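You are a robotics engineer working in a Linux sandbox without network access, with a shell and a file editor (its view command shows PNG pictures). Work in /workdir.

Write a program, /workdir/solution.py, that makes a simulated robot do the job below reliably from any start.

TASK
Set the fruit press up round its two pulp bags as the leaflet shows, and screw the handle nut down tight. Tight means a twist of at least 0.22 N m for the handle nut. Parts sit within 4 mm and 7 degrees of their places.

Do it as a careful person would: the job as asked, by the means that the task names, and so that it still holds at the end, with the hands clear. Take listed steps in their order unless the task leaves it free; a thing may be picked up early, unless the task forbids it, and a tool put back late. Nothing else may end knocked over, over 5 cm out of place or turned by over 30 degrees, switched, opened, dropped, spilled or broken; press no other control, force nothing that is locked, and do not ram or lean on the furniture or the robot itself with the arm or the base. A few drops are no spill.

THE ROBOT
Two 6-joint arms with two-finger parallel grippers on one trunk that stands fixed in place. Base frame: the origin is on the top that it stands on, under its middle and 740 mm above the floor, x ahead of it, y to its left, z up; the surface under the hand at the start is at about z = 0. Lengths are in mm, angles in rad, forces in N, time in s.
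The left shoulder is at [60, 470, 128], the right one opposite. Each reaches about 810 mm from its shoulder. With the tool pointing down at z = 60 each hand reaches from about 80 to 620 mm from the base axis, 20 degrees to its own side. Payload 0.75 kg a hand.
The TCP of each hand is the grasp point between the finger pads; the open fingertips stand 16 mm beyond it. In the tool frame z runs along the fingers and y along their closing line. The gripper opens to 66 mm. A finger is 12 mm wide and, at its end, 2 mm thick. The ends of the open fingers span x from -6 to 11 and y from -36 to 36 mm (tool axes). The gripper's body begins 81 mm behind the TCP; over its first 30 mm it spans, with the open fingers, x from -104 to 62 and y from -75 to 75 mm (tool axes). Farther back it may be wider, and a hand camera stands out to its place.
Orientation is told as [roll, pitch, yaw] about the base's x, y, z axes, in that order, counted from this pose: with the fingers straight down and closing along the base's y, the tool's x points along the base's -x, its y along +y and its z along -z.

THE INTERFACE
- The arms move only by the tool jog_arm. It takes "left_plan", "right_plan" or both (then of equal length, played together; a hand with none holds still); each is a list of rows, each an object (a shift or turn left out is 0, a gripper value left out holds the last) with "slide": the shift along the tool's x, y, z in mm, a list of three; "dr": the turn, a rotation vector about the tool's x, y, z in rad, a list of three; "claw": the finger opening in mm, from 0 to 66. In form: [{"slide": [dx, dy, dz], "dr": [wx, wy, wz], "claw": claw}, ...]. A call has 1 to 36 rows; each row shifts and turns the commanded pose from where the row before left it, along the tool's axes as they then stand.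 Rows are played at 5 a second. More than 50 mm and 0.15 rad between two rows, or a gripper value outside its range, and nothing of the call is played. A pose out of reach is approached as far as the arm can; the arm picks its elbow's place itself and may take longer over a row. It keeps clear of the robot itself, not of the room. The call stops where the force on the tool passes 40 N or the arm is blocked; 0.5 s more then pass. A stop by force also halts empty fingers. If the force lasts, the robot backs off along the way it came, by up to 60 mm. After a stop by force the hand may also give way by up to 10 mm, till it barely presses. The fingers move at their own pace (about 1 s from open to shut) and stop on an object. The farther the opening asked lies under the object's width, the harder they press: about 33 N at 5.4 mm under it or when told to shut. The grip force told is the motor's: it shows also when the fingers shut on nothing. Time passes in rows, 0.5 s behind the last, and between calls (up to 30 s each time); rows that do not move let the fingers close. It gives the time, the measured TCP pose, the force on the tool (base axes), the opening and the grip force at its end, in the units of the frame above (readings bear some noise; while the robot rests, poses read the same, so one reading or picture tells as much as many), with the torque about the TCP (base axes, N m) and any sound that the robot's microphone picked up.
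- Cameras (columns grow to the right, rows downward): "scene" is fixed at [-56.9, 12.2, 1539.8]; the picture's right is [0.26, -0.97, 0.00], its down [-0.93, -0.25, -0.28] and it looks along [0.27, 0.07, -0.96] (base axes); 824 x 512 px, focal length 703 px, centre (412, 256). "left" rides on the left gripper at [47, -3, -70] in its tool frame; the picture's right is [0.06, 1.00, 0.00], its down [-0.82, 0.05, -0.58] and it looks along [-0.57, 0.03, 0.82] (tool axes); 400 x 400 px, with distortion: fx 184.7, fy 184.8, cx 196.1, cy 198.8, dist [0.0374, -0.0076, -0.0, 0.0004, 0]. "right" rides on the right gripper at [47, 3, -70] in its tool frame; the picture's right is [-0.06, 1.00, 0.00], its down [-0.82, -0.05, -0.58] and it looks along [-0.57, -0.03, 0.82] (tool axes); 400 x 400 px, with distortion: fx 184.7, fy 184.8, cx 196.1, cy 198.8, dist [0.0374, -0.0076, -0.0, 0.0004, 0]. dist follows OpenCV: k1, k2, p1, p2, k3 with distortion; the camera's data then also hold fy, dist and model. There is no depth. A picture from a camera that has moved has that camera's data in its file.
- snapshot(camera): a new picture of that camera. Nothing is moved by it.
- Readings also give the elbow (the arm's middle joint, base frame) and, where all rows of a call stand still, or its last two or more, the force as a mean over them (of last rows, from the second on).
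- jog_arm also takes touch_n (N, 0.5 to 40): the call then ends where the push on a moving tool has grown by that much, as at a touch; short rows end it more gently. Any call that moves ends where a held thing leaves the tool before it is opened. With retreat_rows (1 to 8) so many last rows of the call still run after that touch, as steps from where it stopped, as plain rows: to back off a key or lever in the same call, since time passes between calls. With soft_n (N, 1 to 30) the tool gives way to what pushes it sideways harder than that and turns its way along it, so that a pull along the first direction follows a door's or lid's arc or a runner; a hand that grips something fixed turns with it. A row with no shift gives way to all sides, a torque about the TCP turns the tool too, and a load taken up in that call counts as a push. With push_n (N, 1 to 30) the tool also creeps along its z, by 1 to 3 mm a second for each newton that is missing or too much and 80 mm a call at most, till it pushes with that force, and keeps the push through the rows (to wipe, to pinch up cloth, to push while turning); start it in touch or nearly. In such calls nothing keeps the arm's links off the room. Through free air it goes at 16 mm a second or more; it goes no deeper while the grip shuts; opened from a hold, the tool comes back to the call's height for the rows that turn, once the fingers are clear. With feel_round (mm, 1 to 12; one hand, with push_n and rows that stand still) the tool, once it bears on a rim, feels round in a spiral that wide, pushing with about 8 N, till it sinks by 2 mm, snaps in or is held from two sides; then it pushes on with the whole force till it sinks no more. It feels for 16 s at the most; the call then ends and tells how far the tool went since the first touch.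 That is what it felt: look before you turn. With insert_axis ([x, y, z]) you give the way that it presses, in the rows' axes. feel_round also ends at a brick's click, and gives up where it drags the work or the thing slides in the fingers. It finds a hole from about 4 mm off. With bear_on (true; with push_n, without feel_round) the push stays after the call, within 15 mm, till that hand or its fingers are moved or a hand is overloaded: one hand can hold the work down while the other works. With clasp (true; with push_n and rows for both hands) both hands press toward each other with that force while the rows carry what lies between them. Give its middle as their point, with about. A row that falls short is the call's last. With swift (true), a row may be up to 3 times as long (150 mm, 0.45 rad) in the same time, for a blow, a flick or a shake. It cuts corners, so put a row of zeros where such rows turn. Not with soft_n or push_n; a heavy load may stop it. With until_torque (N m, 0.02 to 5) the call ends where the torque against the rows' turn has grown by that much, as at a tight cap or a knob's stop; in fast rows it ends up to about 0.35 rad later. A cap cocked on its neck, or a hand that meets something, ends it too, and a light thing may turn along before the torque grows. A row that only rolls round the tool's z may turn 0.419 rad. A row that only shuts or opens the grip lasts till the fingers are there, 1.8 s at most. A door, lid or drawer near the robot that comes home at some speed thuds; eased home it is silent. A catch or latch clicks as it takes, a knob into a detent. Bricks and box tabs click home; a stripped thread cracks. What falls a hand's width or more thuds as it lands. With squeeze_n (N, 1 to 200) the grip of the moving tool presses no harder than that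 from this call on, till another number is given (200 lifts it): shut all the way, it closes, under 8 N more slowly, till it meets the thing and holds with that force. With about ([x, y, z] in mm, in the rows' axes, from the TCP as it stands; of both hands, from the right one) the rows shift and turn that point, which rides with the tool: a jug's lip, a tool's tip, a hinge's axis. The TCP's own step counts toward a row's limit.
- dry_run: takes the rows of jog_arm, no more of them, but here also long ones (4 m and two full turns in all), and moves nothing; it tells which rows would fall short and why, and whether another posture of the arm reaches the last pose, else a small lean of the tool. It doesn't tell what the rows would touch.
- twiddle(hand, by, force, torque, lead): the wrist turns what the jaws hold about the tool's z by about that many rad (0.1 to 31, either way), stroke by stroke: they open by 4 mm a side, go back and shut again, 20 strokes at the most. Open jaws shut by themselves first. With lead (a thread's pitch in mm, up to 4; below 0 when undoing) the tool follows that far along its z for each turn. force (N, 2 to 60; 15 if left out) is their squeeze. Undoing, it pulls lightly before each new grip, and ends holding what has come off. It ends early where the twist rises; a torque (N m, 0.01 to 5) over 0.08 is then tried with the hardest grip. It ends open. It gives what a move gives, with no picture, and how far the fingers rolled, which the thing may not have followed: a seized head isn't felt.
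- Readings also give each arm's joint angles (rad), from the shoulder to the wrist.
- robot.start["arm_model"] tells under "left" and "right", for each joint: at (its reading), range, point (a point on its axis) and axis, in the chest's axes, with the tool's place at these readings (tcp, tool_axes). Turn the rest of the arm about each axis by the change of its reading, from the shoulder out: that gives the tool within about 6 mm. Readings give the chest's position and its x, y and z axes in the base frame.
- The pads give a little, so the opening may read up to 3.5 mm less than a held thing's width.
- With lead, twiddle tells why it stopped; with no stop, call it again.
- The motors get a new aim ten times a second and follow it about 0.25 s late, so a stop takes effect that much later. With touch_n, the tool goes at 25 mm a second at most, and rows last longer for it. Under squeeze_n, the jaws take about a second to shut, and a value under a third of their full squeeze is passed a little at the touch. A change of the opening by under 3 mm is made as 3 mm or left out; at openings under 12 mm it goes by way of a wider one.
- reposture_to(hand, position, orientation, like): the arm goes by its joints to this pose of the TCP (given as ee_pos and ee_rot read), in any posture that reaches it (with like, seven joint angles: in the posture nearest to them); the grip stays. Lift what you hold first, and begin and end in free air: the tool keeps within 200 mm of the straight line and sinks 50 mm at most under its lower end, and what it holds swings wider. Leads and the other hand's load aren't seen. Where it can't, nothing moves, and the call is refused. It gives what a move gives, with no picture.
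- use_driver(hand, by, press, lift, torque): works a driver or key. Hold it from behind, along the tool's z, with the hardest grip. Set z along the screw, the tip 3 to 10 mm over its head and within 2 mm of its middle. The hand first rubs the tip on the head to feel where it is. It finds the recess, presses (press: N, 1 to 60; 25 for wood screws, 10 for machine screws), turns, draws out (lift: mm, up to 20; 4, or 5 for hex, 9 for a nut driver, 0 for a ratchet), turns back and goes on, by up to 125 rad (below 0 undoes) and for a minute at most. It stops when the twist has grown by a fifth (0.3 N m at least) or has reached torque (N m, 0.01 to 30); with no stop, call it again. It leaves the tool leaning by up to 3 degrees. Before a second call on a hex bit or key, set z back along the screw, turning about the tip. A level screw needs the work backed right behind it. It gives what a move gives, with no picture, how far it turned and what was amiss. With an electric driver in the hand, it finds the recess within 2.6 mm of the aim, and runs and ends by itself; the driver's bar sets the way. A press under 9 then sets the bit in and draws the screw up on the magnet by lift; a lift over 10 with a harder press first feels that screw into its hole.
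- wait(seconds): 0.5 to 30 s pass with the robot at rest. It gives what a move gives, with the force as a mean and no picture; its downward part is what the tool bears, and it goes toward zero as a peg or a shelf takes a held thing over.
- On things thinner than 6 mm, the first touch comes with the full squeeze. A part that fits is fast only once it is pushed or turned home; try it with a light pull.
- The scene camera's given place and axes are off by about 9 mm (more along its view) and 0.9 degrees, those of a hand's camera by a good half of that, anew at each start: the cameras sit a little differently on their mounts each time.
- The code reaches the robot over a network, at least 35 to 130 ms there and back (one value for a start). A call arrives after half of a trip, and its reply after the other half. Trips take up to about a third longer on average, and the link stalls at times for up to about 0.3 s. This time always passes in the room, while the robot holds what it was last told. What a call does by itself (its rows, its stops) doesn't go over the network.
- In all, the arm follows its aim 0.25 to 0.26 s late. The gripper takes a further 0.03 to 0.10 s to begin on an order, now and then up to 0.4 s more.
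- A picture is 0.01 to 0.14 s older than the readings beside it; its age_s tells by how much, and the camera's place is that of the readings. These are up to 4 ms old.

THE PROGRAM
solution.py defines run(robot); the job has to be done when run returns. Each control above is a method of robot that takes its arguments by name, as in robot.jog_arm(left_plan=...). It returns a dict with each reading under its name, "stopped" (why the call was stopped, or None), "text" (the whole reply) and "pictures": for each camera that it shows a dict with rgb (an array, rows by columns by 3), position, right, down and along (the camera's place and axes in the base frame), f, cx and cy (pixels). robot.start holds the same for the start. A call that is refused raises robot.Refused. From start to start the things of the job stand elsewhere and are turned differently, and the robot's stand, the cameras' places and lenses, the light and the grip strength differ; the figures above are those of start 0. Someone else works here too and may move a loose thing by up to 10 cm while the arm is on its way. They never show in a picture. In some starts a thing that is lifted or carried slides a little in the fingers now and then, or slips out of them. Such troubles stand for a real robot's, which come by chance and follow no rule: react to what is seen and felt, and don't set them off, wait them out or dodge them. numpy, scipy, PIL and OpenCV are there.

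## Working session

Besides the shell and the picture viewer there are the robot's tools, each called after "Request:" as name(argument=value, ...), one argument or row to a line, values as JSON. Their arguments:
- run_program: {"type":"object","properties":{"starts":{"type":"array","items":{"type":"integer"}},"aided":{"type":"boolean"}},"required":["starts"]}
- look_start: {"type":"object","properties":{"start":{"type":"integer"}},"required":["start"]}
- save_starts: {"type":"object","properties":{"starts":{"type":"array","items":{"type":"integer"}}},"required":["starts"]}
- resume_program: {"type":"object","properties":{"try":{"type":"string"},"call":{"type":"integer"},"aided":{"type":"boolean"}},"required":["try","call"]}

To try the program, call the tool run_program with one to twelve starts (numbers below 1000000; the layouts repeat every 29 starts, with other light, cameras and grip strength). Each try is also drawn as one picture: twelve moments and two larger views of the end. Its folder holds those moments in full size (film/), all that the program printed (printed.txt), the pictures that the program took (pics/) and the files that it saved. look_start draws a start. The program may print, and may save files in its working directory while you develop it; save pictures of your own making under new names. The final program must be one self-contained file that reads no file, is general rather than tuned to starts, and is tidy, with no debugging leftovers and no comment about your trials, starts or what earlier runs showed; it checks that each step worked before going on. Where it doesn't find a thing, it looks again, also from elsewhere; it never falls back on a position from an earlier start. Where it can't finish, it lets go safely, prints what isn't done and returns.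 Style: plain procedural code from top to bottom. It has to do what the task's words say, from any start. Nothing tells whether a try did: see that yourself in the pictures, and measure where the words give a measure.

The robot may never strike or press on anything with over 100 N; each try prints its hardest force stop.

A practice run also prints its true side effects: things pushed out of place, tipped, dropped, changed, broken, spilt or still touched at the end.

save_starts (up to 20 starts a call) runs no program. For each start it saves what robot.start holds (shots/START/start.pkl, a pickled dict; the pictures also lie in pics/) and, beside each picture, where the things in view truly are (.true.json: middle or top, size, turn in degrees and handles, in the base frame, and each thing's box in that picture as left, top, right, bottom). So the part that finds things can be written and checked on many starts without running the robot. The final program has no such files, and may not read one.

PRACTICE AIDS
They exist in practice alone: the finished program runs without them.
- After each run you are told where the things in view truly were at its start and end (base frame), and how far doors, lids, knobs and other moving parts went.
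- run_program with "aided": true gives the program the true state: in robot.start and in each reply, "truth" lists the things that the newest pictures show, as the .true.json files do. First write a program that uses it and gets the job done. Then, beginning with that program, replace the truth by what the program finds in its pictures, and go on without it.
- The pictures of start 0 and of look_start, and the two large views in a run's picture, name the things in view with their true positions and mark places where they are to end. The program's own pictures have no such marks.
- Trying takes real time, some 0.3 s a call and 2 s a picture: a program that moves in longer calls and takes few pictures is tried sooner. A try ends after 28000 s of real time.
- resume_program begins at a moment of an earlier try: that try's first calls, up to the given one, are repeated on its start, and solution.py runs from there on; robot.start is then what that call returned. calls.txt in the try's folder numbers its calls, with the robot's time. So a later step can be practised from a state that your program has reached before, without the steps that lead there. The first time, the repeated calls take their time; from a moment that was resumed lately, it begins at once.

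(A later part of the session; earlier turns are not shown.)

```bash
cd /workdir && cat src/95_nut.py src/20_arms.py
```

```text
# ---------------------------------------------------------------- screwing the nut down

HUB_WIDTH, OVER_HANDLES, OVER_HUB, PITCH, LOOSE = 35.0, 23.0, 24.0, 2.0, 52.0
NOTCH = 5 * DEG
# Twists in N m, as the motors tell them: the one aimed at, and the least that is taken as tight.
TIGHT, TIGHT_ENOUGH = 0.45, 0.36


def hub_grip(tilt, roll):
    """A tool pose that holds the nut's hub above its handles, in the nut's frame."""
    tool = leaning(0, tilt, roll)
    pad = apply(tool, PAD_CENTRE + (0, 0, 3))[0]
    return shift(-pad[X], -pad[Y], OVER_HANDLES - tip_heights(tool, 0)) @ tool


def hub_tools(w, wrench, azimuths, heights):
    return w.tray @ turn(Z, azimuths) @ shift(z=heights) @ wrench.grip


def plan_strokes(w, nut):
    """The arm, grip and falling azimuths that give a long, easy stroke round the spindle."""
    room, best, choice = make_room(w, [nut]), 0, None
    heights = height_over(nut, w.tray) + np.array([-14, OVER_HUB - 5])
    for arm in w.arms:
        ahead = inv(w.tray) @ arm.stand
        azimuths = np.arctan2(-ahead[Y, 3], -ahead[X, 3]) + NOTCH * np.arange(15, -16, -1)
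        for tilt, roll in corners(range(10, 61, 5), (0, 180), [0])[:, :2] * DEG:
            wrench = Record(arm=arm, grip=hub_grip(tilt, roll))
            tools = hub_tools(w, wrench, azimuths[:, None], heights)
            easy = rate(room, arm, tools, np.full(len(tools), LOOSE), None) < 3
            span = min(np.argmin(np.r_[half, False]) for half in (easy[15:], easy[15::-1])) - 1
            if span * np.cos(tilt) > best:
                best, choice = span * np.cos(tilt), wrench
                wrench.azimuths = azimuths[15 - span:16 + span]
    if choice is None:
        raise RuntimeError("no hand can turn the nut")
    return choice


def hub_azimuth(w, wrench):
    """The azimuth that the hand has got to."""
    middle = wrench.azimuths.mean()
    return middle + wrap(heading(inv(w.tray) @ wrench.arm.tool @ inv(wrench.grip)) - middle)


def grip_hub(w, wrench, nut):
    """Looks how far down the nut is, and takes its hub at the beginning of a stroke."""
    arm = wrench.arm
    nut.placed, nut.doubt = False, spread(0.5, 0.5, 1.5, 1, 1, 10)
    fit_to_press(w, [look(w, arm)], [nut], 6)
    nut.placed = True
    settle(w, arm, hub_tools(w, wrench, wrench.azimuths[0], height_over(nut, w.tray)), 1.6)
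    set_fingers(w, arm, 0, squeeze_n=200)
    if abs(arm.opening - HUB_WIDTH) > 4:
        raise RuntimeError("the grip on the nut's hub missed")


def turn_hub(w, wrench, nut, azimuths, pace, **options):
    """Turns the nut through these azimuths, bearing lightly on it; tells whether the twist rose."""
    arm, start = wrench.arm, hub_azimuth(w, wrench)
    heights = height_over(nut, w.tray) - 1.5 + PITCH * (azimuths - start) / (2 * np.pi)
    stop = drive(w, arm, solve_joints(arm, hub_tools(w, wrench, azimuths, heights)), pace, **options)
    turned = hub_azimuth(w, wrench) - start
    nut.pose = nut.pose @ turn(Z, turned) @ shift(z=PITCH * turned / (2 * np.pi))
    return bool(stop) or arm.torque[Z] > 0.2


def tighten(w, wrench):
    """Turns on in small steps until the nut is tight; returns the greatest twist."""
    arm, peak = wrench.arm, 0.0
    for _ in range(14):
        glide(w, arm, w.tray @ turn(Z, -3.5 * DEG) @ inv(w.tray) @ arm.tool, 8)
        peak = max(peak, arm.torque[Z])
        if peak > TIGHT or (peak > TIGHT_ENOUGH and arm.torque[Z] < peak - 0.1):
            break
    return peak


def swing_back(w, wrench, nut):
    """Lets go of the hub and takes the open fingers back over the handles."""
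    set_fingers(w, wrench.arm, LOOSE)
    azimuths = np.linspace(hub_azimuth(w, wrench), wrench.azimuths[0], 25)[1:]
    heights = height_over(nut, w.tray) + np.minimum(6, 1.5 * np.minimum(range(2, 26), range(23, -1, -1)))
    drive(w, wrench.arm, solve_joints(wrench.arm, hub_tools(w, wrench, azimuths, heights)), 44)


def screw_down(w):
    """Runs the nut down to the washer stroke by stroke, and tightens it."""
    nut, washer = of_kind(w, "nut")[0], of_kind(w, "washer")[0]
    wrench, w.attempt = plan_strokes(w, nut), None
    arm, snug = wrench.arm, False
    first = hub_tools(w, wrench, wrench.azimuths[0], height_over(nut, w.tray))
    travel(w, other_arm(w, arm), PARKED)
    travel(w, arm, solve_joints(arm, shift(z=OVER_HUB) @ first), LOOSE)
    glide(w, arm, first, 7)
    for _ in range(40):
        grip_hub(w, wrench, nut)
        gap = height_over(nut, washer.pose) - washer.shape.high[Z]
        if snug and tighten(w, wrench) > TIGHT_ENOUGH:
            set_fingers(w, arm, LOOSE)
            glide(w, arm, shift(z=OVER_HUB + 6) @ arm.tool, 7)
            if gap > 3:
                raise RuntimeError("the nut binds before it is down")
            return
        snug = not snug and turn_hub(w, wrench, nut, wrench.azimuths[1:], 44 if gap > 2.2 else 26,
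                                     until_torque=0.25 if gap > 2.2 else 0.15)
        swing_back(w, wrench, nut)
    raise RuntimeError("the nut does not get tight")
# ---------------------------------------------------------------- the arms' geometry

UPPER_ARM, FOREARM, WRIST_TO_TCP = (59.55, 300.0), 300.0, 199.8
JOINT_LOW = np.array([-2.6, -1.6, 0.42, -2.95, 0.27, -2.95])
JOINT_HIGH = np.array([2.6, 1.15, 2.9, 2.95, 2.1, 2.95])
FINGERS_DOWN = turn(Y, np.pi)
FLANGE = turn(Y, np.pi / 2)
WIDE_OPEN = 66.0


def links(arm, joints):
    """Poses of upper arm, forearm, wrist and tool when the motors read these angles."""
    q = np.moveaxis(joints + arm.offsets, -1, 0)
    upper = arm.stand @ turn(Z, arm.sense * q[0]) @ turn(Y, q[1])
    fore = upper @ shift(UPPER_ARM[0], 0, UPPER_ARM[1]) @ turn(Y, q[2] - np.pi / 2)
    wrist = fore @ shift(FOREARM) @ turn(X, arm.sense * q[3]) @ turn(Y, q[4])
    tool = wrist @ shift(WRIST_TO_TCP) @ turn(X, arm.sense * q[5]) @ FLANGE
    return upper, fore, wrist, tool


def tool_pose(arm, joints):
    return links(arm, joints)[3]


def solve_joints(arm, tool):
    """Motor angles for a tool pose, with the elbow up and the wrist bent forward."""
    tool = inv(arm.stand) @ tool
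    wrist = tool[..., :3, 3] - WRIST_TO_TCP * tool[..., :3, Z]
    upper, crank = np.hypot(*UPPER_ARM), np.arctan2(*UPPER_ARM)
    cosine = ((wrist ** 2).sum(-1) - upper ** 2 - FOREARM ** 2) / (2 * upper * FOREARM)
    bend = np.arccos(np.clip(cosine, -1, 1))
    waist = np.arctan2(wrist[..., Y], wrist[..., X])
    shoulder = (np.arctan2(norm(wrist[..., :2], axis=-1), wrist[..., Z]) - crank
                - np.arctan2(FOREARM * np.sin(bend), upper + FOREARM * np.cos(bend)))
    rest = turn(Y, np.pi / 2 - shoulder - bend - crank) @ turn(Z, -waist) @ tool @ FLANGE.T
    return np.stack([arm.sense * waist, shoulder, bend + crank,
                     arm.sense * np.arctan2(rest[..., Y, X], -rest[..., Z, X]),
                     np.arccos(np.clip(rest[..., X, X], -1, 1)),
                     arm.sense * np.arctan2(rest[..., X, Y], rest[..., X, Z])], -1) - arm.offsets


def reach(arm, tool):
    """Like solve_joints, but nan where a joint would leave its range."""
    joints = solve_joints(arm, tool)
    within = ((joints >= JOINT_LOW) & (joints <= JOINT_HIGH)).all(-1, keepdims=True)
    return np.where(within, joints, np.nan)


def joint_twists(arm, joints):
    upper, fore, wrist, _ = links(arm, joints)
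    axes = np.array([arm.sense * arm.stand[:3, Z], upper[:3, Y], fore[:3, Y],
                     arm.sense * fore[:3, X], wrist[:3, Y], arm.sense * wrist[:3, X]])
    points = np.array([link[:3, 3] for link in (upper, upper, fore, wrist, wrist, wrist)])
    return np.c_[np.cross(points, axes), axes].T


def shoulder_load(arm, joints, mass):
    """The torque in N m that the arm's weight and a load of so many kg put on the shoulder."""
    _, fore, wrist, tool = links(arm, joints)
    levers = [norm((link - arm.stand)[..., :2, 3], axis=-1) for link in (fore, wrist, tool)]
    return 0.00981 * sum(share * lever for share, lever in zip((0.99, 0.89, 0.38 + mass), levers))


def leaning(azimuth, tilt, roll=0.0):
    """A tool that points along the azimuth, tilted from straight down; camera below at roll 0."""
    return turn(Z, azimuth) @ turn(Y, -np.asarray(tilt)) @ FINGERS_DOWN @ turn(Z, roll)


def finger_section(z):
    """A finger's extent at this z of the tool: from and to along x, and outward from its pad."""
    return [np.interp(z, [-62, -42, -25, -4, 16], values) for values in (
        [-31, -23, -15.5, -8, -1], [31, 23, 17.3, 13.1, 9.1], [4, 4, 2, 0, 0],
        [27, 27, 19, 10, 1.5])]


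def corners(xs, ys, zs):
    return np.array([(x, y, z) for x in xs for y in ys for z in zs], float)


HAND_BOXES = [((-32, 32), (-75, 75), (-112, -81)), ((-30, 30), (-35, 35), (-175, -112)),
              ((44, 62), (-12, 12), (-86, -62)), ((-110, -60), (-21, 21), (-135, -95)),
              ((-60, -30), (-15, 15), (-140, -110))]


def arm_pieces(arm, joints, opening):
    """The arm as convex pieces, each given by its corners in the base frame."""
    upper, fore, _, tool = links(arm, joints)
    pieces = [corners(*box) for box in HAND_BOXES] + [corners((-17, 0), (-70, 70), (-81, -66))]
    for side in (1, -1):
        for span in ((16, -4), (-4, -25), (-25, -42), (-42, -66)):
            pieces.append(np.vstack([
                corners((low, high), side * (opening / 2 + np.array([inner, outer])), [z])
                for z, (low, high, inner, outer) in zip(span, map(finger_section, span))]))
    return [apply(tool, piece) for piece in pieces] + [
        apply(fore, corners((-30, 330), (-36, 36), (-28, 28))),
        apply(upper, corners((-30, 70), (-45, 45), (0, 330))),
        apply(arm.stand, corners((-100, 100), (-100, 100), (-128, 20)))]
```

```bash
cd /workdir && cat > tmp/ends.py <<'EOF'
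import cv2,numpy as np,glob,sys
ims=[]
for d in sorted(glob.glob(f'runs/{sys.argv[1]}_start*')):
    im=cv2.imread(d+'/film.png')[600:,:]
    im=cv2.resize(im,None,fx=.5,fy=.5,interpolation=cv2.INTER_AREA)
    ims.append(cv2.putText(im,d.split('start')[1],(5,190),0,.7,(0,255,255),2))
while len(ims)%3: ims.append(ims[0]*0)
cv2.imwrite('tmp/a.png',np.vstack([np.hstack(ims[i:i+3]) for i in range(0,len(ims),3)]))
EOF
python tmp/ends.py 044
```

```text
(no output)
```

View /workdir/tmp/a.png

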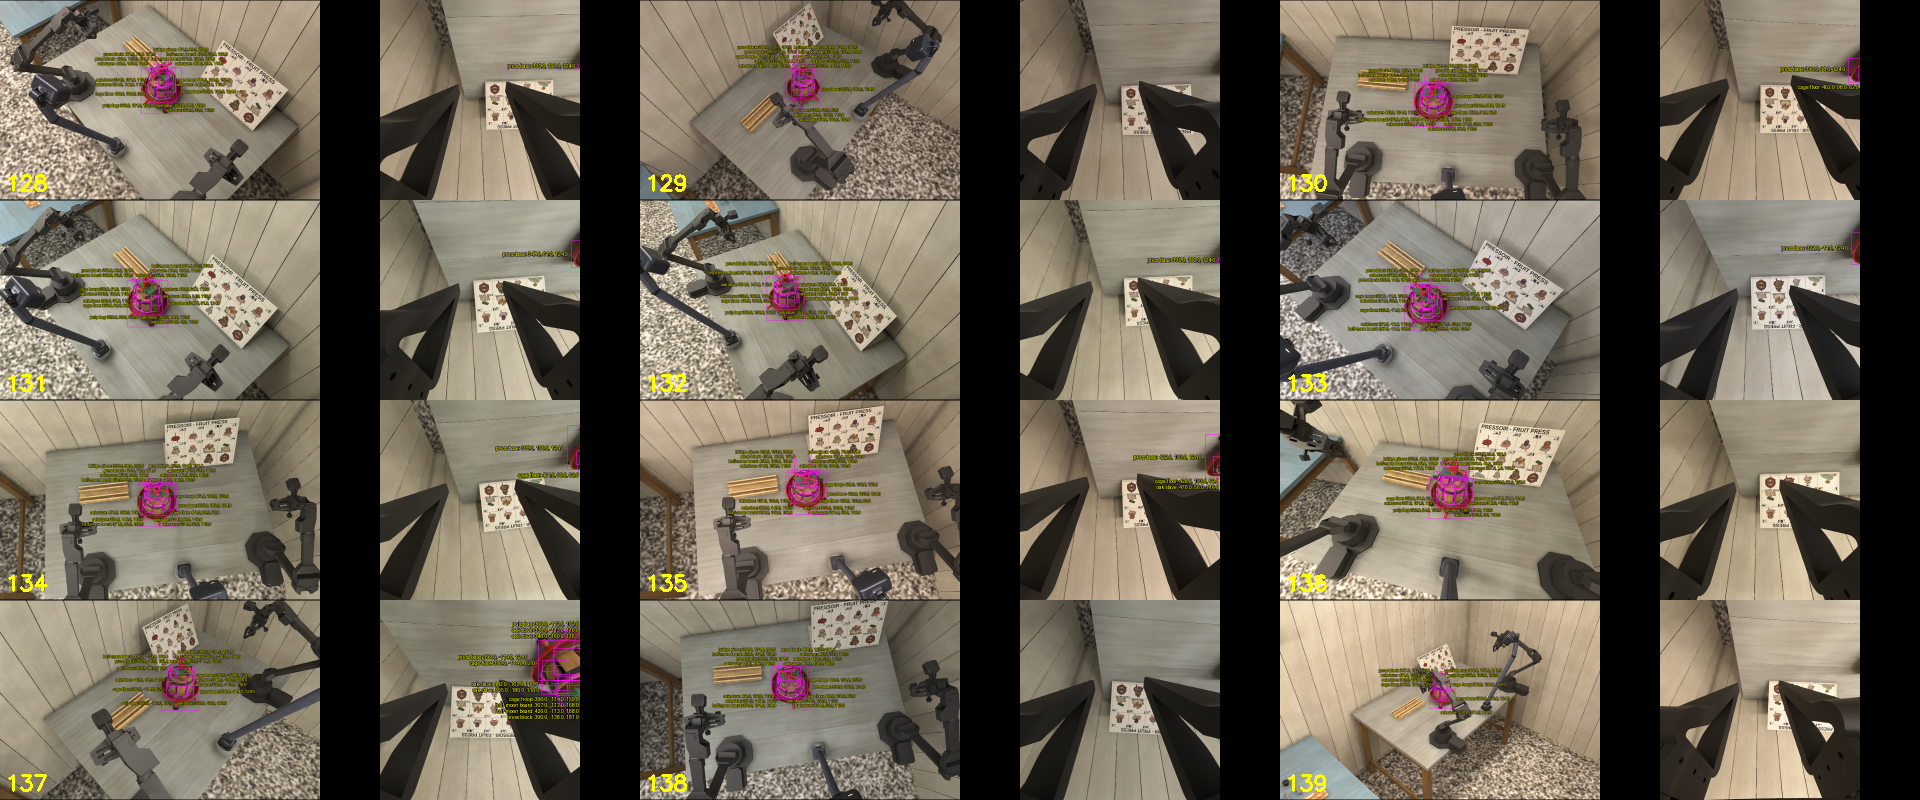

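```bash
cd /workdir && cat src/40_vision.py
```

```text
# ---------------------------------------------------------------- pictures

# Hue (degrees), hue tolerance and the least and most saturation, in log(R/G), log(B/G).
TINTS = {"red": (-5, 22, 0.25, 9), "purple": (42, 26, 0.25, 9), "green": (-150, 45, 0.15, 9),
         "wood": (-60, 20, 0.2, 0.9), "brass": (-77, 13, 0.6, 9)}
JOINT_DOUBT = np.array([0.9, 0.45, 0.35, 2.5, 2, 2.5]) * DEG
MOUNT_DOUBT = spread(0.4, 0.4, 0.4, 0.2, 0.2, 0.2)
STAND_DOUBT = spread(5.5, 2.5, 0.4, 0.3, 0.3, 0.1)
ARM_PLAY = spread(0.7, 0.7, 0.7, 0.15, 0.15, 0.15)


def ramp(value, width):
    return np.clip(0.5 + value / width, 0, 1)


def likeness(colours, rgb, white):
    """How well pixels match each named colour, from 0 to 1; white is the bare table's colour."""
    level = (rgb + 6) / (white + 6)
    red, blue = np.log(level[..., 0] / level[..., 1]), np.log(level[..., 2] / level[..., 1])
    hue, strength = np.arctan2(blue, red), np.hypot(red, blue)
    plain = ramp(0.3 - strength, 0.2)
    matches = []
    for colour in colours:
        if colour in TINTS:
            middle, tolerance, least, most = TINTS[colour]
            match = (ramp(tolerance - abs(wrap(hue - middle * DEG)) / DEG, 12)
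                     * ramp(strength - least, least * 0.7) * ramp(most - strength, 0.4))
        elif colour == "dark":
            match = plain * ramp(0.62 - level[..., 1], 0.25)
        elif colour == "pale":
            match = plain * np.maximum(ramp(level[..., 1] - 1.1, 0.2), ramp(rgb.min(-1) - 240, 20))
        else:
            match = plain
        if colour == "wood":
            glaring = ramp(rgb[..., 0] - 242, 12) * ramp(-blue - 0.1, 0.1) * ramp(0.3 - red, 0.1)
            match = np.maximum(match, glaring)
        if colour == "brass":
            glaring = ramp(rgb[..., :2].min(-1) - max(222, white[1] + 25), 30) * ramp(-blue, 0.1)
            match = np.maximum(match, glaring)
        matches.append(match)
    return matches


def camera_pose(picture):
    pose = shift(*picture["position"])
    axes = np.array([picture["right"], picture["down"], picture["along"]]).T
    pose[:3, :3] = Rotation.from_matrix(axes).as_matrix()
    return pose


def project(lens, points):
    """Pixels of points given in the camera's frame."""
    depth = np.maximum(points[..., Z], 1)
    x, y = points[..., X] / depth, points[..., Y] / depth
    square = np.minimum(x * x + y * y, 3)
    gain = 1 + square * (lens.k1 + square * lens.k2)
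    return np.stack([x * gain * lens.fx + lens.cx, y * gain * lens.fy + lens.cy], -1)


def sample(image, pixels):
    pixels = pixels.astype(np.float32)
    return cv2.remap(image, pixels[..., 0], pixels[..., 1], cv2.INTER_LINEAR,
                     borderMode=cv2.BORDER_REPLICATE)


def in_sight(view, points):
    """Pixels of points in the camera's frame, and which are in the picture, clear of the robot."""
    pixels = project(view.lens, points)
    height, width = view.near.shape
    inside = ((pixels[..., 0] > 3) & (pixels[..., 0] < width - 4)
              & (pixels[..., 1] > 3) & (pixels[..., 1] < height - 4) & (points[..., Z] > 8))
    index = np.where(inside[..., None], pixels + 0.5, 0).astype(int)
    return pixels, inside & (points[..., Z] < view.near[index[..., 1], index[..., 0]])


def robot_depth(w, view, size):
    """For each pixel, the depth from which the robot itself is in the way."""
    near = np.full(size, 5000, np.int16)
    arm, other = view.arm, other_arm(w, view.arm)
    pieces = [(piece, True) for piece in arm_pieces(arm, view.joints, arm.opening)[len(HAND_BOXES):]]
    pieces += [(piece, False) for piece in arm_pieces(other, other.joints, other.opening)]
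    seen = [(apply(inv(view.pose), piece), own) for piece, own in pieces]
    for points, own in sorted(seen, key=lambda item: -item[0][:, Z].min()):
        chords = np.linspace(points[:, None], points[None], 7).reshape(-1, 3)
        chords = chords[chords[:, Z] > 3]
        if len(chords):
            hull = cv2.convexHull(np.clip(project(view.lens, chords), -2000, 2000).astype(np.int32))
            depth = int(chords[:, Z].min())
            cv2.fillConvexPoly(near, hull, depth)
            cv2.polylines(near, [hull], True, depth, 5 if own else 3)
    return near


def make_view(w, arm, picture):
    joints = solve_joints(arm.told, camera_pose(picture) @ inv(arm.told.mount))
    view = Record(arm=arm, lens=arm.lens, joints=joints, pose=tool_pose(arm, joints) @ arm.mount,
                  rgb=cv2.GaussianBlur(np.asarray(picture["rgb"], np.uint8), (0, 0), 0.6))
    view.near = robot_depth(w, view, view.rgb.shape[:2])
    spots = apply(inv(view.pose), corners(np.arange(20, 700, 10), np.arange(-520, 520, 10), [0]))
    pixels, clear = in_sight(view, spots)
    clear &= sample(depth_of(view, w.things), pixels[None])[0] >= NOTHING
    view.table = view.rgb[tuple(pixels[clear].astype(int).T[::-1])].astype(np.float32)
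    view.white = table_colour(view)
    return view


def bare_colour(pixels, white, tolerance):
    """The median of those pixels that are of white's tint, or white itself if there are too few."""
    bare = pixels[np.ptp(np.log((pixels + 6) / (white + 6)), axis=1) < tolerance]
    return np.median(bare, 0) if len(bare) > 100 else white


def table_colour(view):
    """The colour of the bare table in this picture; a camera's tint stays, but its exposure changes."""
    white = view.arm.white
    return white * bare_colour(view.table, white, 0.12)[1] / white[1]


def balance_white(w, views):
    for arm in w.arms:
        table = np.vstack([view.table for view in views if view.arm is arm])
        arm.white = np.median(table, 0)
        for tolerance in (0.3, 0.2):
            arm.white = bare_colour(table, arm.white, tolerance)
    for view in views:
        view.white = table_colour(view)


def mount_from_fingers(arm, pictures):
    """Where the camera truly sits on the hand, from the outline of the fingers in the pictures' mean."""
    sides = [((9.07, 1.44, 15.77), (17.26, 19.04, -25), 1, np.linspace(0.06, 0.8, 14)),
             ((-0.96, 0.04, 15.77), (-15.49, 4.02, -25), -1, np.linspace(0.06, 0.8, 14)),
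             ((9.07, 0.04, 15.77), (-0.96, 0.04, 15.77), -1, np.linspace(0.25, 0.75, 4))]
    points, runs = [], []
    for finger in (1, -1):
        for start, end, sense, shares in sides:
            start, end = (np.array([start, end]) + (0, arm.opening / 2, 0)) * (1, finger, 1)
            points += [start + share * (end - start) for share in shares]
            runs += [sense * finger * unit(end - start)] * len(shares)
    points, ahead = (apply(inv(arm.told.mount), np.add(points, k * np.array(runs))) for k in (0, 1))
    across = unit(project(arm.lens, ahead) - project(arm.lens, points))[:, ::-1] * (-1, 1)
    bright = np.mean([np.max(picture["rgb"], 2) for picture in pictures], 0, np.float32)
    bright, offset = cv2.GaussianBlur(bright, (0, 0), 0.8), np.zeros(3)
    for pitch, count, gap in (((1.2, 1.2, 2), 14, 2), (0.4, 7, 1), (0.1, 4, 1)):
        trials = offset + pitch * corners(*[range(-count, count + 1)] * 3)
        pixels = project(arm.lens, points - trials[:, None])
        contrast = sample(bright, pixels - gap * across) - sample(bright, pixels + gap * across)
        offset = trials[contrast.mean(1).argmax()]
    return arm.told.mount @ shift(*offset)


# ---------------------------------------------------------------- fitting shapes to pictures

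def covered(points, triangles):
    """Which points lie behind one of the triangles, all in the camera's frame."""
    a, b, c = triangles.astype(np.float32).swapaxes(0, 1)
    normal = np.cross(b - a, c - a)
    height = (normal * a).sum(1)
    a, b, c, normal, height = (part[height < 0] for part in (a, b, c, normal, height))
    points = (points - 0.8 * unit(points)).astype(np.float32)
    hit = points @ normal.T < height
    for u, v in ((a, b), (b, c), (c, a)):
        hit &= points @ np.cross(u, v).T <= 0
    return hit.any(1)


def hidden(view, points, scene):
    """Which points, in the camera's frame, lie behind a thing of the scene."""
    behind = np.zeros(len(points), bool)
    rays, to_camera = unit(points), inv(view.pose)
    for thing in scene:
        seen = to_camera @ thing.pose
        middle = apply(seen, thing.shape.middle)[0]
        close = ~behind & (middle @ middle - (rays @ middle) ** 2 < thing.shape.radius ** 2)
        if close.any():
            behind[close] = covered(points[close], apply(seen, thing.shape.triangles))
    return behind


def edge_points(view, thing, scene):
    """Points on the thing's edges that the view should show, in the thing's own frame."""
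    seen = inv(view.pose) @ thing.pose
    start, end, one, other = thing.shape.edges.swapaxes(0, 1)
    toward = inv(seen)[:3, 3] - start
    front, also = (toward * one).sum(1) > 0, (toward * other).sum(1) > 0
    chosen = np.flatnonzero((front != also) | (thing.shape.sharp & front & also))
    a, b = (project(view.lens, apply(seen, ends[chosen])) for ends in (start, end))
    lengths = np.minimum(norm(a - b, axis=1), 400) / 3
    marks = np.arange(0.5, lengths.sum())
    slot = np.searchsorted(np.cumsum(lengths), marks)
    edge = chosen[slot]
    run = (end - start)[edge]
    points = end[edge] - run * ((np.cumsum(lengths)[slot] - marks) / lengths[slot])[:, None]
    outward = (np.cross(run, toward[edge]) * (one + other)[edge]).sum(1)
    run = unit(run) * np.where(outward < 0, -1, 1)[:, None]
    clear = in_sight(view, apply(seen, points))[1]
    clear[clear] = ~hidden(view, apply(seen, points[clear]), scene)
    points, run, edge = points[clear], run[clear], edge[clear]
    rays = unit(apply(seen, points))
    beside = 2000 * (rays + 0.012 * unit(np.cross(rays, run @ seen[:3, :3].T)))
    alike = [item for item in scene if item.shape.colour == thing.shape.colour]
    stark = (front != also)[edge] & ~hidden(view, beside, alike) & (thing.shape.colour != "grey")
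    return Record(view=view, thing=thing, points=points, runs=run, stark=stark,
                  drawn=thing.shape.drawn[edge])


def find_edges(pair, span):
    """Looks for edges up to span pixels to either side of where the pair's points should be."""
    view, seen = pair.view, inv(pair.view.pose) @ pair.thing.pose
    points = apply(seen, pair.points)
    pixels = project(view.lens, points)
    along = unit(project(view.lens, apply(seen, pair.points + 0.05 * pair.runs)) - pixels)
    across = along[:, ::-1] * (-1, 1)
    pitch = 1.0 if span > 4 else 0.5
    offsets = np.arange(-span - 3, span + 3.01, pitch)
    line = pixels[:, None] + offsets[:, None] * across[:, None]
    profile = sum(sample(view.rgb, line + k * along[:, None]) / np.float32(3) for k in (-1.2, 0, 1.2))
    match = likeness([pair.thing.shape.colour], profile, view.white)[0]
    far, close = int(2 / pitch), int(1 / pitch)
    slope = norm(profile[:, 2:] - profile[:, :-2], axis=2) / (3.46 * pitch)
    index = np.arange(far + close, len(offsets) - far - close)
    before, peak, after = slope[:, index - 2], slope[:, index - 1], slope[:, index]
    inner, outer = match[:, index - far], match[:, index + far]
    fitting = np.where(pair.stark[:, None], inner * (1 - 0.8 * outer), 0.6 * inner * (1 + outer) / 2)
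    fitting = np.where(pair.drawn[:, None], 0.6 * np.maximum(inner, outer), fitting)
    worth = (peak > before) * (peak >= after) * ramp(peak - 5, 7) * (0.04 + 0.96 * fitting)
    place = offsets[index] + pitch * (before - after) / np.minimum(
        2 * (before + after) - 4 * peak, -1e-6)
    best = np.argsort(-worth, 1)[:, :5]
    pair.offsets, pair.worth = (np.take_along_axis(part, best, 1) for part in (place, worth))
    gradient = np.stack([((project(view.lens, points + 0.01 * axis) - pixels) * across).sum(1)
                         for axis in np.eye(3)], 1) @ view.pose[:3, :3].T * 100
    pair.rates = np.c_[gradient, np.cross(apply(view.pose, points), gradient)]
    pair.noise = np.hypot(0.45, 0.3 * norm(gradient, axis=1))


def calibration_twists(view):
    """How one standard error in each joint, the camera's mount and the arm's stand moves a view."""
    arm = view.arm
    return np.c_[joint_twists(arm, view.joints) * JOINT_DOUBT,
                 twists(view.pose @ inv(arm.mount)) @ MOUNT_DOUBT, twists(arm.stand) @ STAND_DOUBT]


def adjust(views, things, scene, spans, carrier=None, free_views=True, calibrate=False):
    """Moves views and things, each within its doubt, till their edges lie on the pictures' edges.

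    A held thing moves with the carrier's view. Each thing is told its support: the share of its
    edge points that found an edge. Returns the unknowns, in standard errors, by their owners.
    """
    causes = {id(view): {id(view): twists(view.pose @ inv(view.arm.mount)) @ ARM_PLAY}
              if free_views else {} for view in views}
    if calibrate:
        for view in views:
            causes[id(view)][view.arm.name] = calibration_twists(view)
    for thing in things:
        causes[id(thing)] = {id(thing): twists(thing.pose) @ thing.doubt}
        if thing.held:
            causes[id(thing)].update(causes[id(carrier)])
    widths = {key: block.shape[1] for cause in causes.values() for key, block in cause.items()}
    slots = {key: slice(end - widths[key], end)
             for key, end in zip(widths, np.cumsum(list(widths.values())))}
    size = sum(widths.values())
    basis = {owner: np.zeros((6, size)) for owner in causes}
    for owner, cause in causes.items():
        for key, block in cause.items():
            basis[owner][:, slots[key]] = block
    origins = [(item, item.pose) for item in views + things]
    pairs = [edge_points(view, thing, scene) for view in views for thing in things]
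    pairs = [pair for pair in pairs if len(pair.points) >= 6]
    unknowns, earlier = np.zeros(size), np.zeros(size)
    if calibrate:
        for view in views:
            earlier[slots[view.arm.name]] = view.arm.errors
    for span in spans:
        for pair in pairs:
            find_edges(pair, span)
        before = unknowns
        for blur in np.geomspace(span / 2, max(span / 5, 0.5), 4):
            information, pull = np.eye(size), -unknowns - earlier
            for pair in pairs:
                lever = basis[id(pair.thing)] - basis[id(pair.view)]
                used = np.flatnonzero(lever.any(0))
                miss = pair.offsets - (pair.rates @ (lever @ (unknowns - before)))[:, None]
                votes = pair.worth * np.exp(-0.5 * (miss / np.maximum(blur, pair.noise)[:, None]) ** 2)
                total = votes.sum(1)
                weight = min(1, 80 / len(total)) / (total + 0.3) / np.maximum(blur, pair.noise) ** 2
                stiffness = pair.rates.T @ (pair.rates * (weight * total)[:, None])
                information[np.ix_(used, used)] += lever[:, used].T @ stiffness @ lever[:, used]
                pull += lever.T @ (pair.rates.T @ (weight * (votes * miss).sum(1)))
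                pair.support = np.minimum(votes.max(1) / 0.5, 1)
            unknowns = unknowns + np.linalg.solve(information, pull)
        for item, origin in origins:
            item.pose = origin @ step_pose(np.linalg.solve(twists(origin), basis[id(item)] @ unknowns))
    for item, _ in origins:
        support = np.concatenate([[0]] + [pair.support for pair in pairs
                                          if item is pair.thing or item is pair.view])
        item.support, item.points_seen = support.mean(), len(support) - 1
    return Record(unknowns=unknowns, slots=slots, covariance=inv(information), pairs=pairs)
```

```bash
cd /workdir && cat src/50_search.py src/55_fallen.py
```

```text
# ---------------------------------------------------------------- searching the table

CELL = 4.0
LEVELS = np.array([5, 13, 21, 31, 44, 60, 82, 108.0])
LEAST_MERIT = 0.27
NOTHING = 5000.0


def depth_of(view, things):
    """For each pixel, how far the nearest of these things is; they come out a little too wide."""
    depth = np.full(np.array(view.near.shape) // 2, NOTHING, np.float32)
    for thing in things:
        points = apply(inv(view.pose) @ thing.pose, thing.shape.skin)
        pixels = (project(view.lens, points) + 0.5) / 2
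        inside = ((pixels >= 0) & (pixels < depth.shape[::-1])).all(1) & (points[:, Z] > 20)
        np.minimum.at(depth, tuple(pixels[inside].astype(int).T[::-1]), points[inside, Z].astype(np.float32))
    return cv2.erode(depth, np.ones((3, 3))).repeat(2, 0).repeat(2, 1)


def texture(view):
    """How busy the picture is round each pixel, from 0 to 1."""
    contrast = cv2.morphologyEx(view.rgb[..., 1], cv2.MORPH_GRADIENT, np.ones((5, 5)))
    return ramp(contrast / view.white[1] - 0.2, 0.25)


def colour_volume(w, views, kinds):
    """For each cell above the table, the share of the views that see a kind's colour there.

    Where a view shows a known thing of that colour, it has no say.
    """
    colours = sorted({w.shapes[kind].colour for kind in kinds})
    xs, ys = np.arange(30, 830, CELL), np.arange(-720, 740, CELL)
    cells = np.stack(np.meshgrid(xs, ys, LEVELS, indexing="ij"), -1).astype(np.float32)
    cells = cells.reshape(len(xs), -1, 3)
    tallies = np.zeros((len(colours), 2) + cells.shape[:2], np.float32)
    for view in views:
        image = view.rgb.astype(np.float32)
        points = apply(inv(view.pose).astype(np.float32), cells)
        pixels, clear = in_sight(view, points)
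        weight = clear * np.clip((800 - norm(points, axis=-1)) / 400, 0, 1)
        for (votes, total), colour, match in zip(tallies, colours, likeness(colours, image, view.white)):
            if colour == "grey":
                match = match * texture(view)
            known = depth_of(view, [thing for thing in w.things if thing.shape.colour == colour])
            voice = weight * (sample(cv2.dilate(known, np.ones((3, 3))), pixels) >= NOTHING)
            votes += voice * sample(match.astype(np.float32), pixels)
            total += voice
    shares = (tallies[:, 0] / (tallies[:, 1] + 0.15)).reshape(len(colours), len(xs), len(ys), -1)
    return Record(xs=xs, ys=ys, shares=dict(zip(colours, shares)))


def template(shape, pose):
    """What the colour volume should hold round a thing: weights, level by level, summing to 0."""
    half = int((shape.radius + norm(shape.middle[:2])) / CELL) + 6
    cells = np.stack(np.meshgrid(*[np.arange(-half, half + 1) * CELL] * 2, indexing="ij"), -1)
    skin = apply(pose, shape.skin)
    size = int(half * CELL + 260) // 2
    share = np.zeros((len(LEVELS),) + cells.shape[:2], np.float32)
    for slant in -arc(0.8, np.pi / 3 if shape.colour == "pale" else np.pi * 5 / 6, 6):
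        shadow = np.zeros((2 * size, 2 * size), np.float32)
        spots = np.round((skin[:, :2] - skin[:, 2:] * slant) / 2).astype(int) + size
        shadow[spots[:, Y], spots[:, X]] = 1
        shadow = cv2.morphologyEx(shadow, cv2.MORPH_CLOSE, np.ones((3, 3)))
        share += [sample(shadow, (cells - z * slant) / 2 + size) / 6 for z in LEVELS]
    core = share ** 4
    around = cv2.dilate((core.max(0) > 0.5).astype(np.uint8), np.ones((9, 9)))
    halo = (1 - share) ** 4 * around * (LEVELS < skin[:, Z].max() + 30)[:, None, None]
    return core / core.sum() - halo / halo.sum()


def candidates(volume, shape, poses, count):
    """The places where the volume looks most like the thing in one of these poses, best first."""
    shares = np.ascontiguousarray(np.moveaxis(volume.shares[shape.colour], -1, 0))
    scores = np.array([sum(cv2.filter2D(level, -1, weights, borderType=cv2.BORDER_CONSTANT)
                           for level, weights in zip(shares, template(shape, pose)) if weights.any())
                       for pose in poses])
    best = scores.max(0)
    peaks = np.argwhere((best == cv2.dilate(best, np.ones((9, 9)))) & (best > 0.03))
    peaks = peaks[np.argsort(-best[tuple(peaks.T)])[:count]]
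    return [shift(volume.xs[i], volume.ys[j]) @ poses[scores[:, i, j].argmax()] for i, j in peaks]


def make_thing(w, kind, pose, doubt=None):
    return Record(kind=kind, shape=w.shapes[kind], pose=pose, doubt=doubt, held=False,
                  placed=False, sure=True, regrips=0, support=0.0, points_seen=0, merit=0.0)


def of_kind(w, kind):
    return [thing for thing in w.things if thing.kind == kind]


def forget(w, thing):
    w.things = [item for item in w.things if item is not thing]


def middle_of(thing):
    return apply(thing.pose, thing.shape.middle)[0]


def resting_doubt(pose, distance, degrees, height=0.01):
    """Uncertainty of a thing that may shift and turn on what it rests on."""
    level = pose[:3, :3].T
    return block_diag(level, level) @ spread(distance, distance, height, height / 3, height / 3,
                                             degrees)


def some_points(shape, pose, count=60):
    return apply(pose, shape.skin[::len(shape.skin) // count])


def points_round(spot):
    return np.vstack([circle(radius, 25, 12, spot[:2]) for radius in (30, 80, 130)])


def views_of(views, points, count):
    """The views that show most of these points, and from nearest by."""
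    seen = [apply(inv(view.pose), points) for view in views]
    worth = np.array([(in_sight(view, spots)[1] / norm(spots, axis=1) ** 2).sum()
                      for view, spots in zip(views, seen)])
    return [views[k] for k in np.argsort(-worth)[:count] if worth[k] > 0]


def filling(views, thing, scene):
    """The share of the thing's visible skin that has its colour, and how much of it is visible."""
    skin = some_points(thing.shape, thing.pose, 150)
    others, matches = [item for item in scene if item is not thing], [np.zeros(0)]
    for view in views:
        points = apply(inv(view.pose), skin)
        pixels, clear = in_sight(view, points)
        clear[clear] = ~hidden(view, points[clear], others)
        rgb = sample(view.rgb, pixels + circle(1, 0, 4)[:, None, :2])[:, clear].astype(np.float32)
        matches.append(likeness([thing.shape.colour], rgb, view.white)[0].max(0))
    matches = np.concatenate(matches)
    return matches.sum() / (len(matches) + 1), len(matches) / len(skin)


def merit_of(w, views, thing):
    """How well a fitted thing agrees with the views in edges and colour, from 0 to 1."""
    return thing.support * filling(views, thing, w.things)[0] * min(1, thing.points_seen / 150)


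def overlaps(thing, others):
    """Whether the thing would share its room with another."""
    skin = apply(thing.pose, thing.shape.skin[::5])
    for other in others:
        local = apply(inv(other.pose), skin)
        inside = ((local > other.shape.low - 4) & (local < other.shape.high + 4)).all(1).mean()
        if inside > (0.15 if other.kind == thing.kind else 0.45):
            return True
    return False


def best_fit(w, views, kind, guesses, slack=4):
    """The thing of this kind that fits the views best, starting from each guess of its pose."""
    views = views_of(views, some_points(w.shapes[kind], guesses[0]), 9)
    trials = [make_thing(w, kind, pose, resting_doubt(pose, slack, 12)) for pose in guesses]
    for spans, keep in (((slack + 3, 4), 3), ((3, 2), 1)):
        for trial in trials:
            adjust(views, [trial], w.things + [trial], spans, free_views=False)
        trials = sorted(trials, key=lambda trial: -trial.support)[:keep]
    trials[0].merit = merit_of(w, views, trials[0])
    return trials[0]


def standing(pose):
    """Whether a thing stands upright on the table or in the rack."""
    return pose[Z, Z] > 0.995 and pose[Z, 3] < RACK_FLOOR + 5


def grounded(w, pose):
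    """The nearest pose that stands upright on the table or in the rack."""
    in_rack = any((abs(inv(rack.pose) @ pose)[:2, 3] < (54, 148)).all() for rack in of_kind(w, "rack"))
    return shift(*pose[:2, 3], RACK_FLOOR * in_rack) @ turn(Z, heading(pose))


def rack_guesses(w):
    """For each stretch of the rack, poses in which a stave could stand there; colour does not show it."""
    x, y, yaw = np.vstack([corners([0], (0, -14, 14), range(0, 360, 30)),
                           corners((-34.2, 34.2), (0, -14, 14), (0, 180))]).T
    return [rack.pose @ shift(x, y + stretch, RACK_FLOOR) @ turn(Z, yaw * DEG)
            for rack in of_kind(w, "rack") for stretch in range(-126, 127, 42)]


def look_alikes(kind, pose):
    """This pose of a thing, and others that are easily mistaken for it."""
    if kind == "stave" and standing(pose):
        return [pose, *pose @ shift(np.array([0, -4, -8])) @ turn(Z, np.pi)]
    return [pose]


def guesses_near(w, kind, pose):
    """Poses to start fitting from, for a thing that the colour volume puts about here."""
    if kind == "leaflet":
        return pose @ shift(y=np.arange(-180, 181, 15))
    step = {"base": 15, "floor": 15, "hoop": 15, "bag": 60, "stave": 60}.get(kind, 180)
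    spins = turn(Z, np.arange(0, KINDS[kind].period, step) * DEG)
    return (grounded(w, pose) if kind == "stave" else pose) @ spins


def missing(w):
    return [kind for kind, entry in KINDS.items() if len(of_kind(w, kind)) < entry.count]


def standing_fits(w, views, volume, kind, slack=4):
    """Fits for the missing things of this kind, where the volume hints that they stand; best first."""
    wanted = KINDS[kind].count - len(of_kind(w, kind))
    fixed = kind in ("rack", "leaflet")
    yaws = np.arange(-12, 13, 4) if fixed else np.arange(0, KINDS[kind].period, 30)
    spots = [pose for pose in candidates(volume, w.shapes[kind], turn(Z, yaws * DEG), 30)
             if not overlaps(make_thing(w, kind, pose), w.things)]
    guesses = [guesses_near(w, kind, pose) for pose in spots[:2 * wanted + (10 if kind == "stave" else 3)]]
    if kind == "stave":
        guesses += rack_guesses(w)
    return sorted((best_fit(w, views, kind, poses, slack) for poses in guesses), key=lambda thing: -thing.merit)


def discover(w, views, kinds, slack=4):
    """Adds the missing things of these kinds to the scene, as far as the views show them standing."""
    volume = colour_volume(w, views, kinds) if kinds else None
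    for kind in kinds:
        for thing in standing_fits(w, views, volume, kind, slack):
            if kind in missing(w) and thing.merit > LEAST_MERIT / 2 and not overlaps(thing, w.things):
                pose = grounded(w, thing.pose) if kind == "stave" else thing.pose
                thing = best_fit(w, views, kind, look_alikes(kind, pose), 2)
                if thing.merit > LEAST_MERIT / (2 if kind == "leaflet" else 1):
                    w.things.append(thing)


def recalibrate(w, views, spans, slack):
    """Fits the arms' joint offsets, mounts and stands so that all views agree on the things."""
    for thing in w.things:
        thing.doubt = resting_doubt(thing.pose, slack, 3)
    fit = adjust(views, w.things, w.things, spans, calibrate=True)
    for arm in w.arms:
        error = fit.unknowns[fit.slots[arm.name]]
        arm.errors = arm.errors + error
        arm.offsets = JOINT_DOUBT * arm.errors[:6]
        arm.mount = step_pose(MOUNT_DOUBT @ error[6:12]) @ arm.mount
        arm.stand = arm.stand @ step_pose(STAND_DOUBT @ error[12:])
    for view in views:
        view.pose = tool_pose(view.arm, view.joints) @ view.arm.mount


def map_table(w, views):
    """Finds the press, calibrates the arms on it and on the bulky things, then finds the rest."""
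    balance_white(w, views)
    volume = colour_volume(w, views, ["base"])
    spots = candidates(volume, w.shapes["base"], [np.eye(4)], 1)
    if not spots:
        return
    w.things = [make_thing(w, "base", spots[0])]
    for spans in ((30, 20), (16, 10), (8, 5)):
        recalibrate(w, views, spans, 15)
    guesses = guesses_near(w, "base", w.things.pop().pose)
    w.things = [best_fit(w, views, "base", guesses)]
    recalibrate(w, views, (6, 4), 10)
    discover(w, views, ("rack", "bag", "plate", "floor"), 8)
    for spans in ((10, 6), (5, 3)):
        recalibrate(w, views, spans, 10)
    w.things = of_kind(w, "base") + of_kind(w, "rack")
    for spans in ((5, 3), (3, 2)):
        discover(w, views, missing(w))
        recalibrate(w, views, spans, 6)
    recalibrate(w, views, (2, 2), 6)
    w.tray = of_kind(w, "base")[0].pose @ shift(z=49)


# ---------------------------------------------------------------- finding things that have fallen

def evidence(w, views, colour, spot, reach_out):
    """For each cell round a spot, how strongly the views speak for an unknown thing of this colour."""
    axes = [at + np.arange(-reach_out, reach_out, CELL) for at in spot[:2]] + [np.arange(-CELL, 275, CELL)]
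    cells = np.stack(np.meshgrid(*axes, indexing="ij"), -1).astype(np.float32)
    votes, voices = np.zeros((2,) + cells.shape[:3], np.float32)
    for view in views:
        depth = depth_of(view, w.things)
        alike = depth_of(view, [thing for thing in w.things if thing.shape.colour == colour])
        match = likeness([colour], view.rgb.astype(np.float32), view.white)[0].astype(np.float32)
        match = np.maximum(match, cv2.dilate(match, np.ones((3, 3))) - 0.3)
        marked = texture(view) * (1 - cv2.dilate(view.known_edges, np.ones((5, 5))))
        news = np.where(alike < np.minimum(depth + 5, NOTHING), 0.1 + 0.6 * marked, 1)
        if colour == "grey":
            news *= np.maximum(marked, cv2.dilate(depth, np.ones((7, 7))) < NOTHING)
        gain = (match * news - 1.5 * (1 - match)).astype(np.float32)
        for rows in np.array_split(np.arange(len(cells)), len(cells) // 20):
            points = apply(inv(view.pose).astype(np.float32), cells[rows].reshape(len(rows), -1, 3))
            pixels, clear = in_sight(view, points)
            weight = (clear * (points[..., Z] < sample(depth, pixels) + 8)
                      * np.clip((800 - points[..., Z]) / 400, 0, 1)).reshape(votes[rows].shape)
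            votes[rows] += weight * sample(gain, pixels).reshape(weight.shape)
            voices[rows] += weight
    volume = Record(values=np.pad((votes / (voices + 1.5))[1:-1, 1:-1, 1:-1], 1, constant_values=-2),
                    origin=cells[0, 0, 0])
    known = np.vstack([w.fixtures] + [apply(thing.pose, thing.shape.skin) for thing in w.things])
    np.minimum.at(volume.values, cell_index(volume, known), -0.3)
    return volume


def cell_index(volume, points):
    index = ((points - volume.origin) / CELL + 0.5).astype(int)
    return tuple(np.moveaxis(np.clip(index, 0, np.array(volume.values.shape) - 1), -1, 0))


def likely_poses(volume, shape, count):
    """Poses of any kind in which the shape fills the volume's best cells, by a random climb."""
    if volume.values.max() < 0.1:
        return []
    random, size = np.random.default_rng(0), 12000
    points = random.choice(shape.skin, 90) - shape.middle
    odds = np.clip(volume.values.ravel().astype(float), 1e-3, None) ** 5
    seeds = np.unravel_index(random.choice(len(odds), size, p=odds / odds.sum()), volume.values.shape)
    poses = shift(*(volume.origin + CELL * np.transpose(seeds)).T)
    poses[:, :3, :3] = Rotation.from_quat(random.normal(size=(size, 4))).as_matrix()
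    poses = poses @ shift(*-random.choice(points, size).T)
    scores = volume.values[cell_index(volume, apply(poses, points))].mean(1)
    for keep, rounds, step in ((3000, 8, 9), (1000, 20, 6), (400, 40, 3), (200, 40, 1.5)):
        best = np.argsort(-scores)[:keep]
        poses, scores = poses[best], scores[best]
        for _ in range(rounds):
            nudge = random.normal(size=(keep, 6)) * step * (random.random((keep, 6)) < 0.45)
            trials = shift(*nudge.T[:3])
            trials[:, :3, :3] = Rotation.from_rotvec(nudge[:, 3:] * 2 / shape.radius).as_matrix()
            trials = poses @ trials
            gains = volume.values[cell_index(volume, apply(trials, points))].mean(1)
            poses[gains > scores], scores = trials[gains > scores], np.maximum(gains, scores)
    chosen, skin = [], cKDTree(shape.skin - shape.middle)
    for pose in poses[np.argsort(-scores)][:(scores > 0.05).sum()]:
        if all(skin.query(apply(inv(other) @ pose, points))[0].max() > 9 for other in chosen):
            chosen.append(pose)
        if len(chosen) == count:
            break
    return [pose @ shift(*-shape.middle) for pose in chosen]


def mark_known_edges(w, view):
    """Notes where in the picture the edges of the known things run."""
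    view.known_edges = np.zeros(view.near.shape, np.uint8)
    for thing in w.things:
        points = apply(inv(view.pose) @ thing.pose, edge_points(view, thing, w.things).points)
        for column, row in np.round(project(view.lens, points)).astype(int).tolist():
            cv2.circle(view.known_edges, (column, row), 2, 1, -1)


def free_fit(w, views, kind, pose):
    """The thing fitted from this pose on, free to tilt and rise, and weighed by what it newly explains."""
    thing = make_thing(w, kind, pose)
    views = views_of(views, some_points(thing.shape, pose), 8)
    for spans in ((6, 4), (3, 2)):
        thing.doubt = twists(shift(*thing.shape.middle)) @ spread(3, 3, 3, 5, 5, 5)
        fit = adjust(views, [thing], w.things + [thing], spans, free_views=False)
    fresh = np.zeros(1)
    for pair in fit.pairs:
        pixels = project(pair.view.lens, apply(inv(pair.view.pose) @ thing.pose, pair.points))
        fresh = np.r_[fresh, pair.support[sample(pair.view.known_edges, pixels[None])[0] == 0]]
    thing.support, thing.points_seen = fresh.mean(), len(fresh)
    thing.merit = merit_of(w, views, thing)
    thing.weight = thing.merit ** 2 * np.sqrt(len(fresh))
    return thing


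def has_sunk(w, nut):
    """Whether the nut has slid down the spindle unturned, as it does only when it is upside down."""
    return on_spindle(w, nut) and middle_of(nut)[Z] - w.tray[Z, 3] < STEPS["nut"].offset[Z] + 10


def come_to_rest(w, views, thing):
    """The fitted thing, set on the table if it seems to lie there, and upright if it may be."""
    shape, pose = thing.shape, thing.pose
    if pose[Z, Z] < 0 and thing.kind in REVERSIBLE:
        pose = pose @ flips(shape)[1]
    if thing.kind == "nut" and pose[Z, Z] > 0 and has_sunk(w, thing):
        pose = pose @ flips(shape)[1]
    feet = corners(*np.c_[shape.low, shape.high][:2], [0])
    if pose[Z, Z] > 0.99 and abs(apply(pose, feet) - apply(grounded(w, pose), feet)).max() < 4:
        return best_fit(w, views, thing.kind, [grounded(w, pose)], 2)
    lowest = apply(pose, shape.skin)[:, Z].min()
    thing.pose = shift(z=-lowest) @ pose if lowest < 2.5 else pose
    return thing


def laid_flat(shape, pose):
    """The pose turned by quarters in all ways about its middle, and set on the table."""
    turns = np.tile(np.eye(4), (24, 1, 1))
    turns[:, :3, :3] = Rotation.create_group("O").as_matrix()
    poses = pose @ shift(*shape.middle) @ turns @ shift(*-shape.middle)
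    return shift(z=-apply(poses, shape.skin)[..., Z].min(1)) @ poses


def plausible(w, thing):
    """Whether a fit is over the table and rests on it or on a known thing."""
    skin, (x, y, _) = apply(thing.pose, thing.shape.skin), middle_of(thing)
    known = cKDTree(np.vstack([apply(item.pose, item.shape.skin) for item in w.things]))
    lowest = skin[:, Z].min()
    return (x > -30 and abs(y) < SIDE_WALLS and lowest > -8
            and (lowest < 5 or known.query(skin[::3], distance_upper_bound=6)[0].min() < 6))


def seek(w, views, kind, spots, reach_out, hints=(), ruled_out=()):
    """The best fit round the spots for one more thing of this kind, whichever way it lies, or None."""
    shape, poses = w.shapes[kind], list(hints)
    for view in views:
        mark_known_edges(w, view)
    for spot in spots:
        volume = evidence(w, views_of(views, points_round(spot), 9), shape.colour, spot, reach_out)
        poses += likely_poses(volume, shape, 8)
    fits = sorted((free_fit(w, views, kind, pose) for pose in poses), key=lambda fit: -fit.weight)
    poses = [pose for fit in fits[:3] for pose in fit.pose @ flips(shape)[1:]]
    if fits and fits[0].merit < 0.6:
        poses += list(laid_flat(shape, fits[0].pose))
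    fits += [free_fit(w, views, kind, pose) for pose in poses]
    for fit in sorted(fits, key=lambda fit: -fit.weight):
        if fit.merit > LEAST_MERIT / 2 and plausible(w, fit) and all(
                norm(middle_of(fit) - place) > 30 for place in ruled_out):
            return come_to_rest(w, views, fit)
    return None
```

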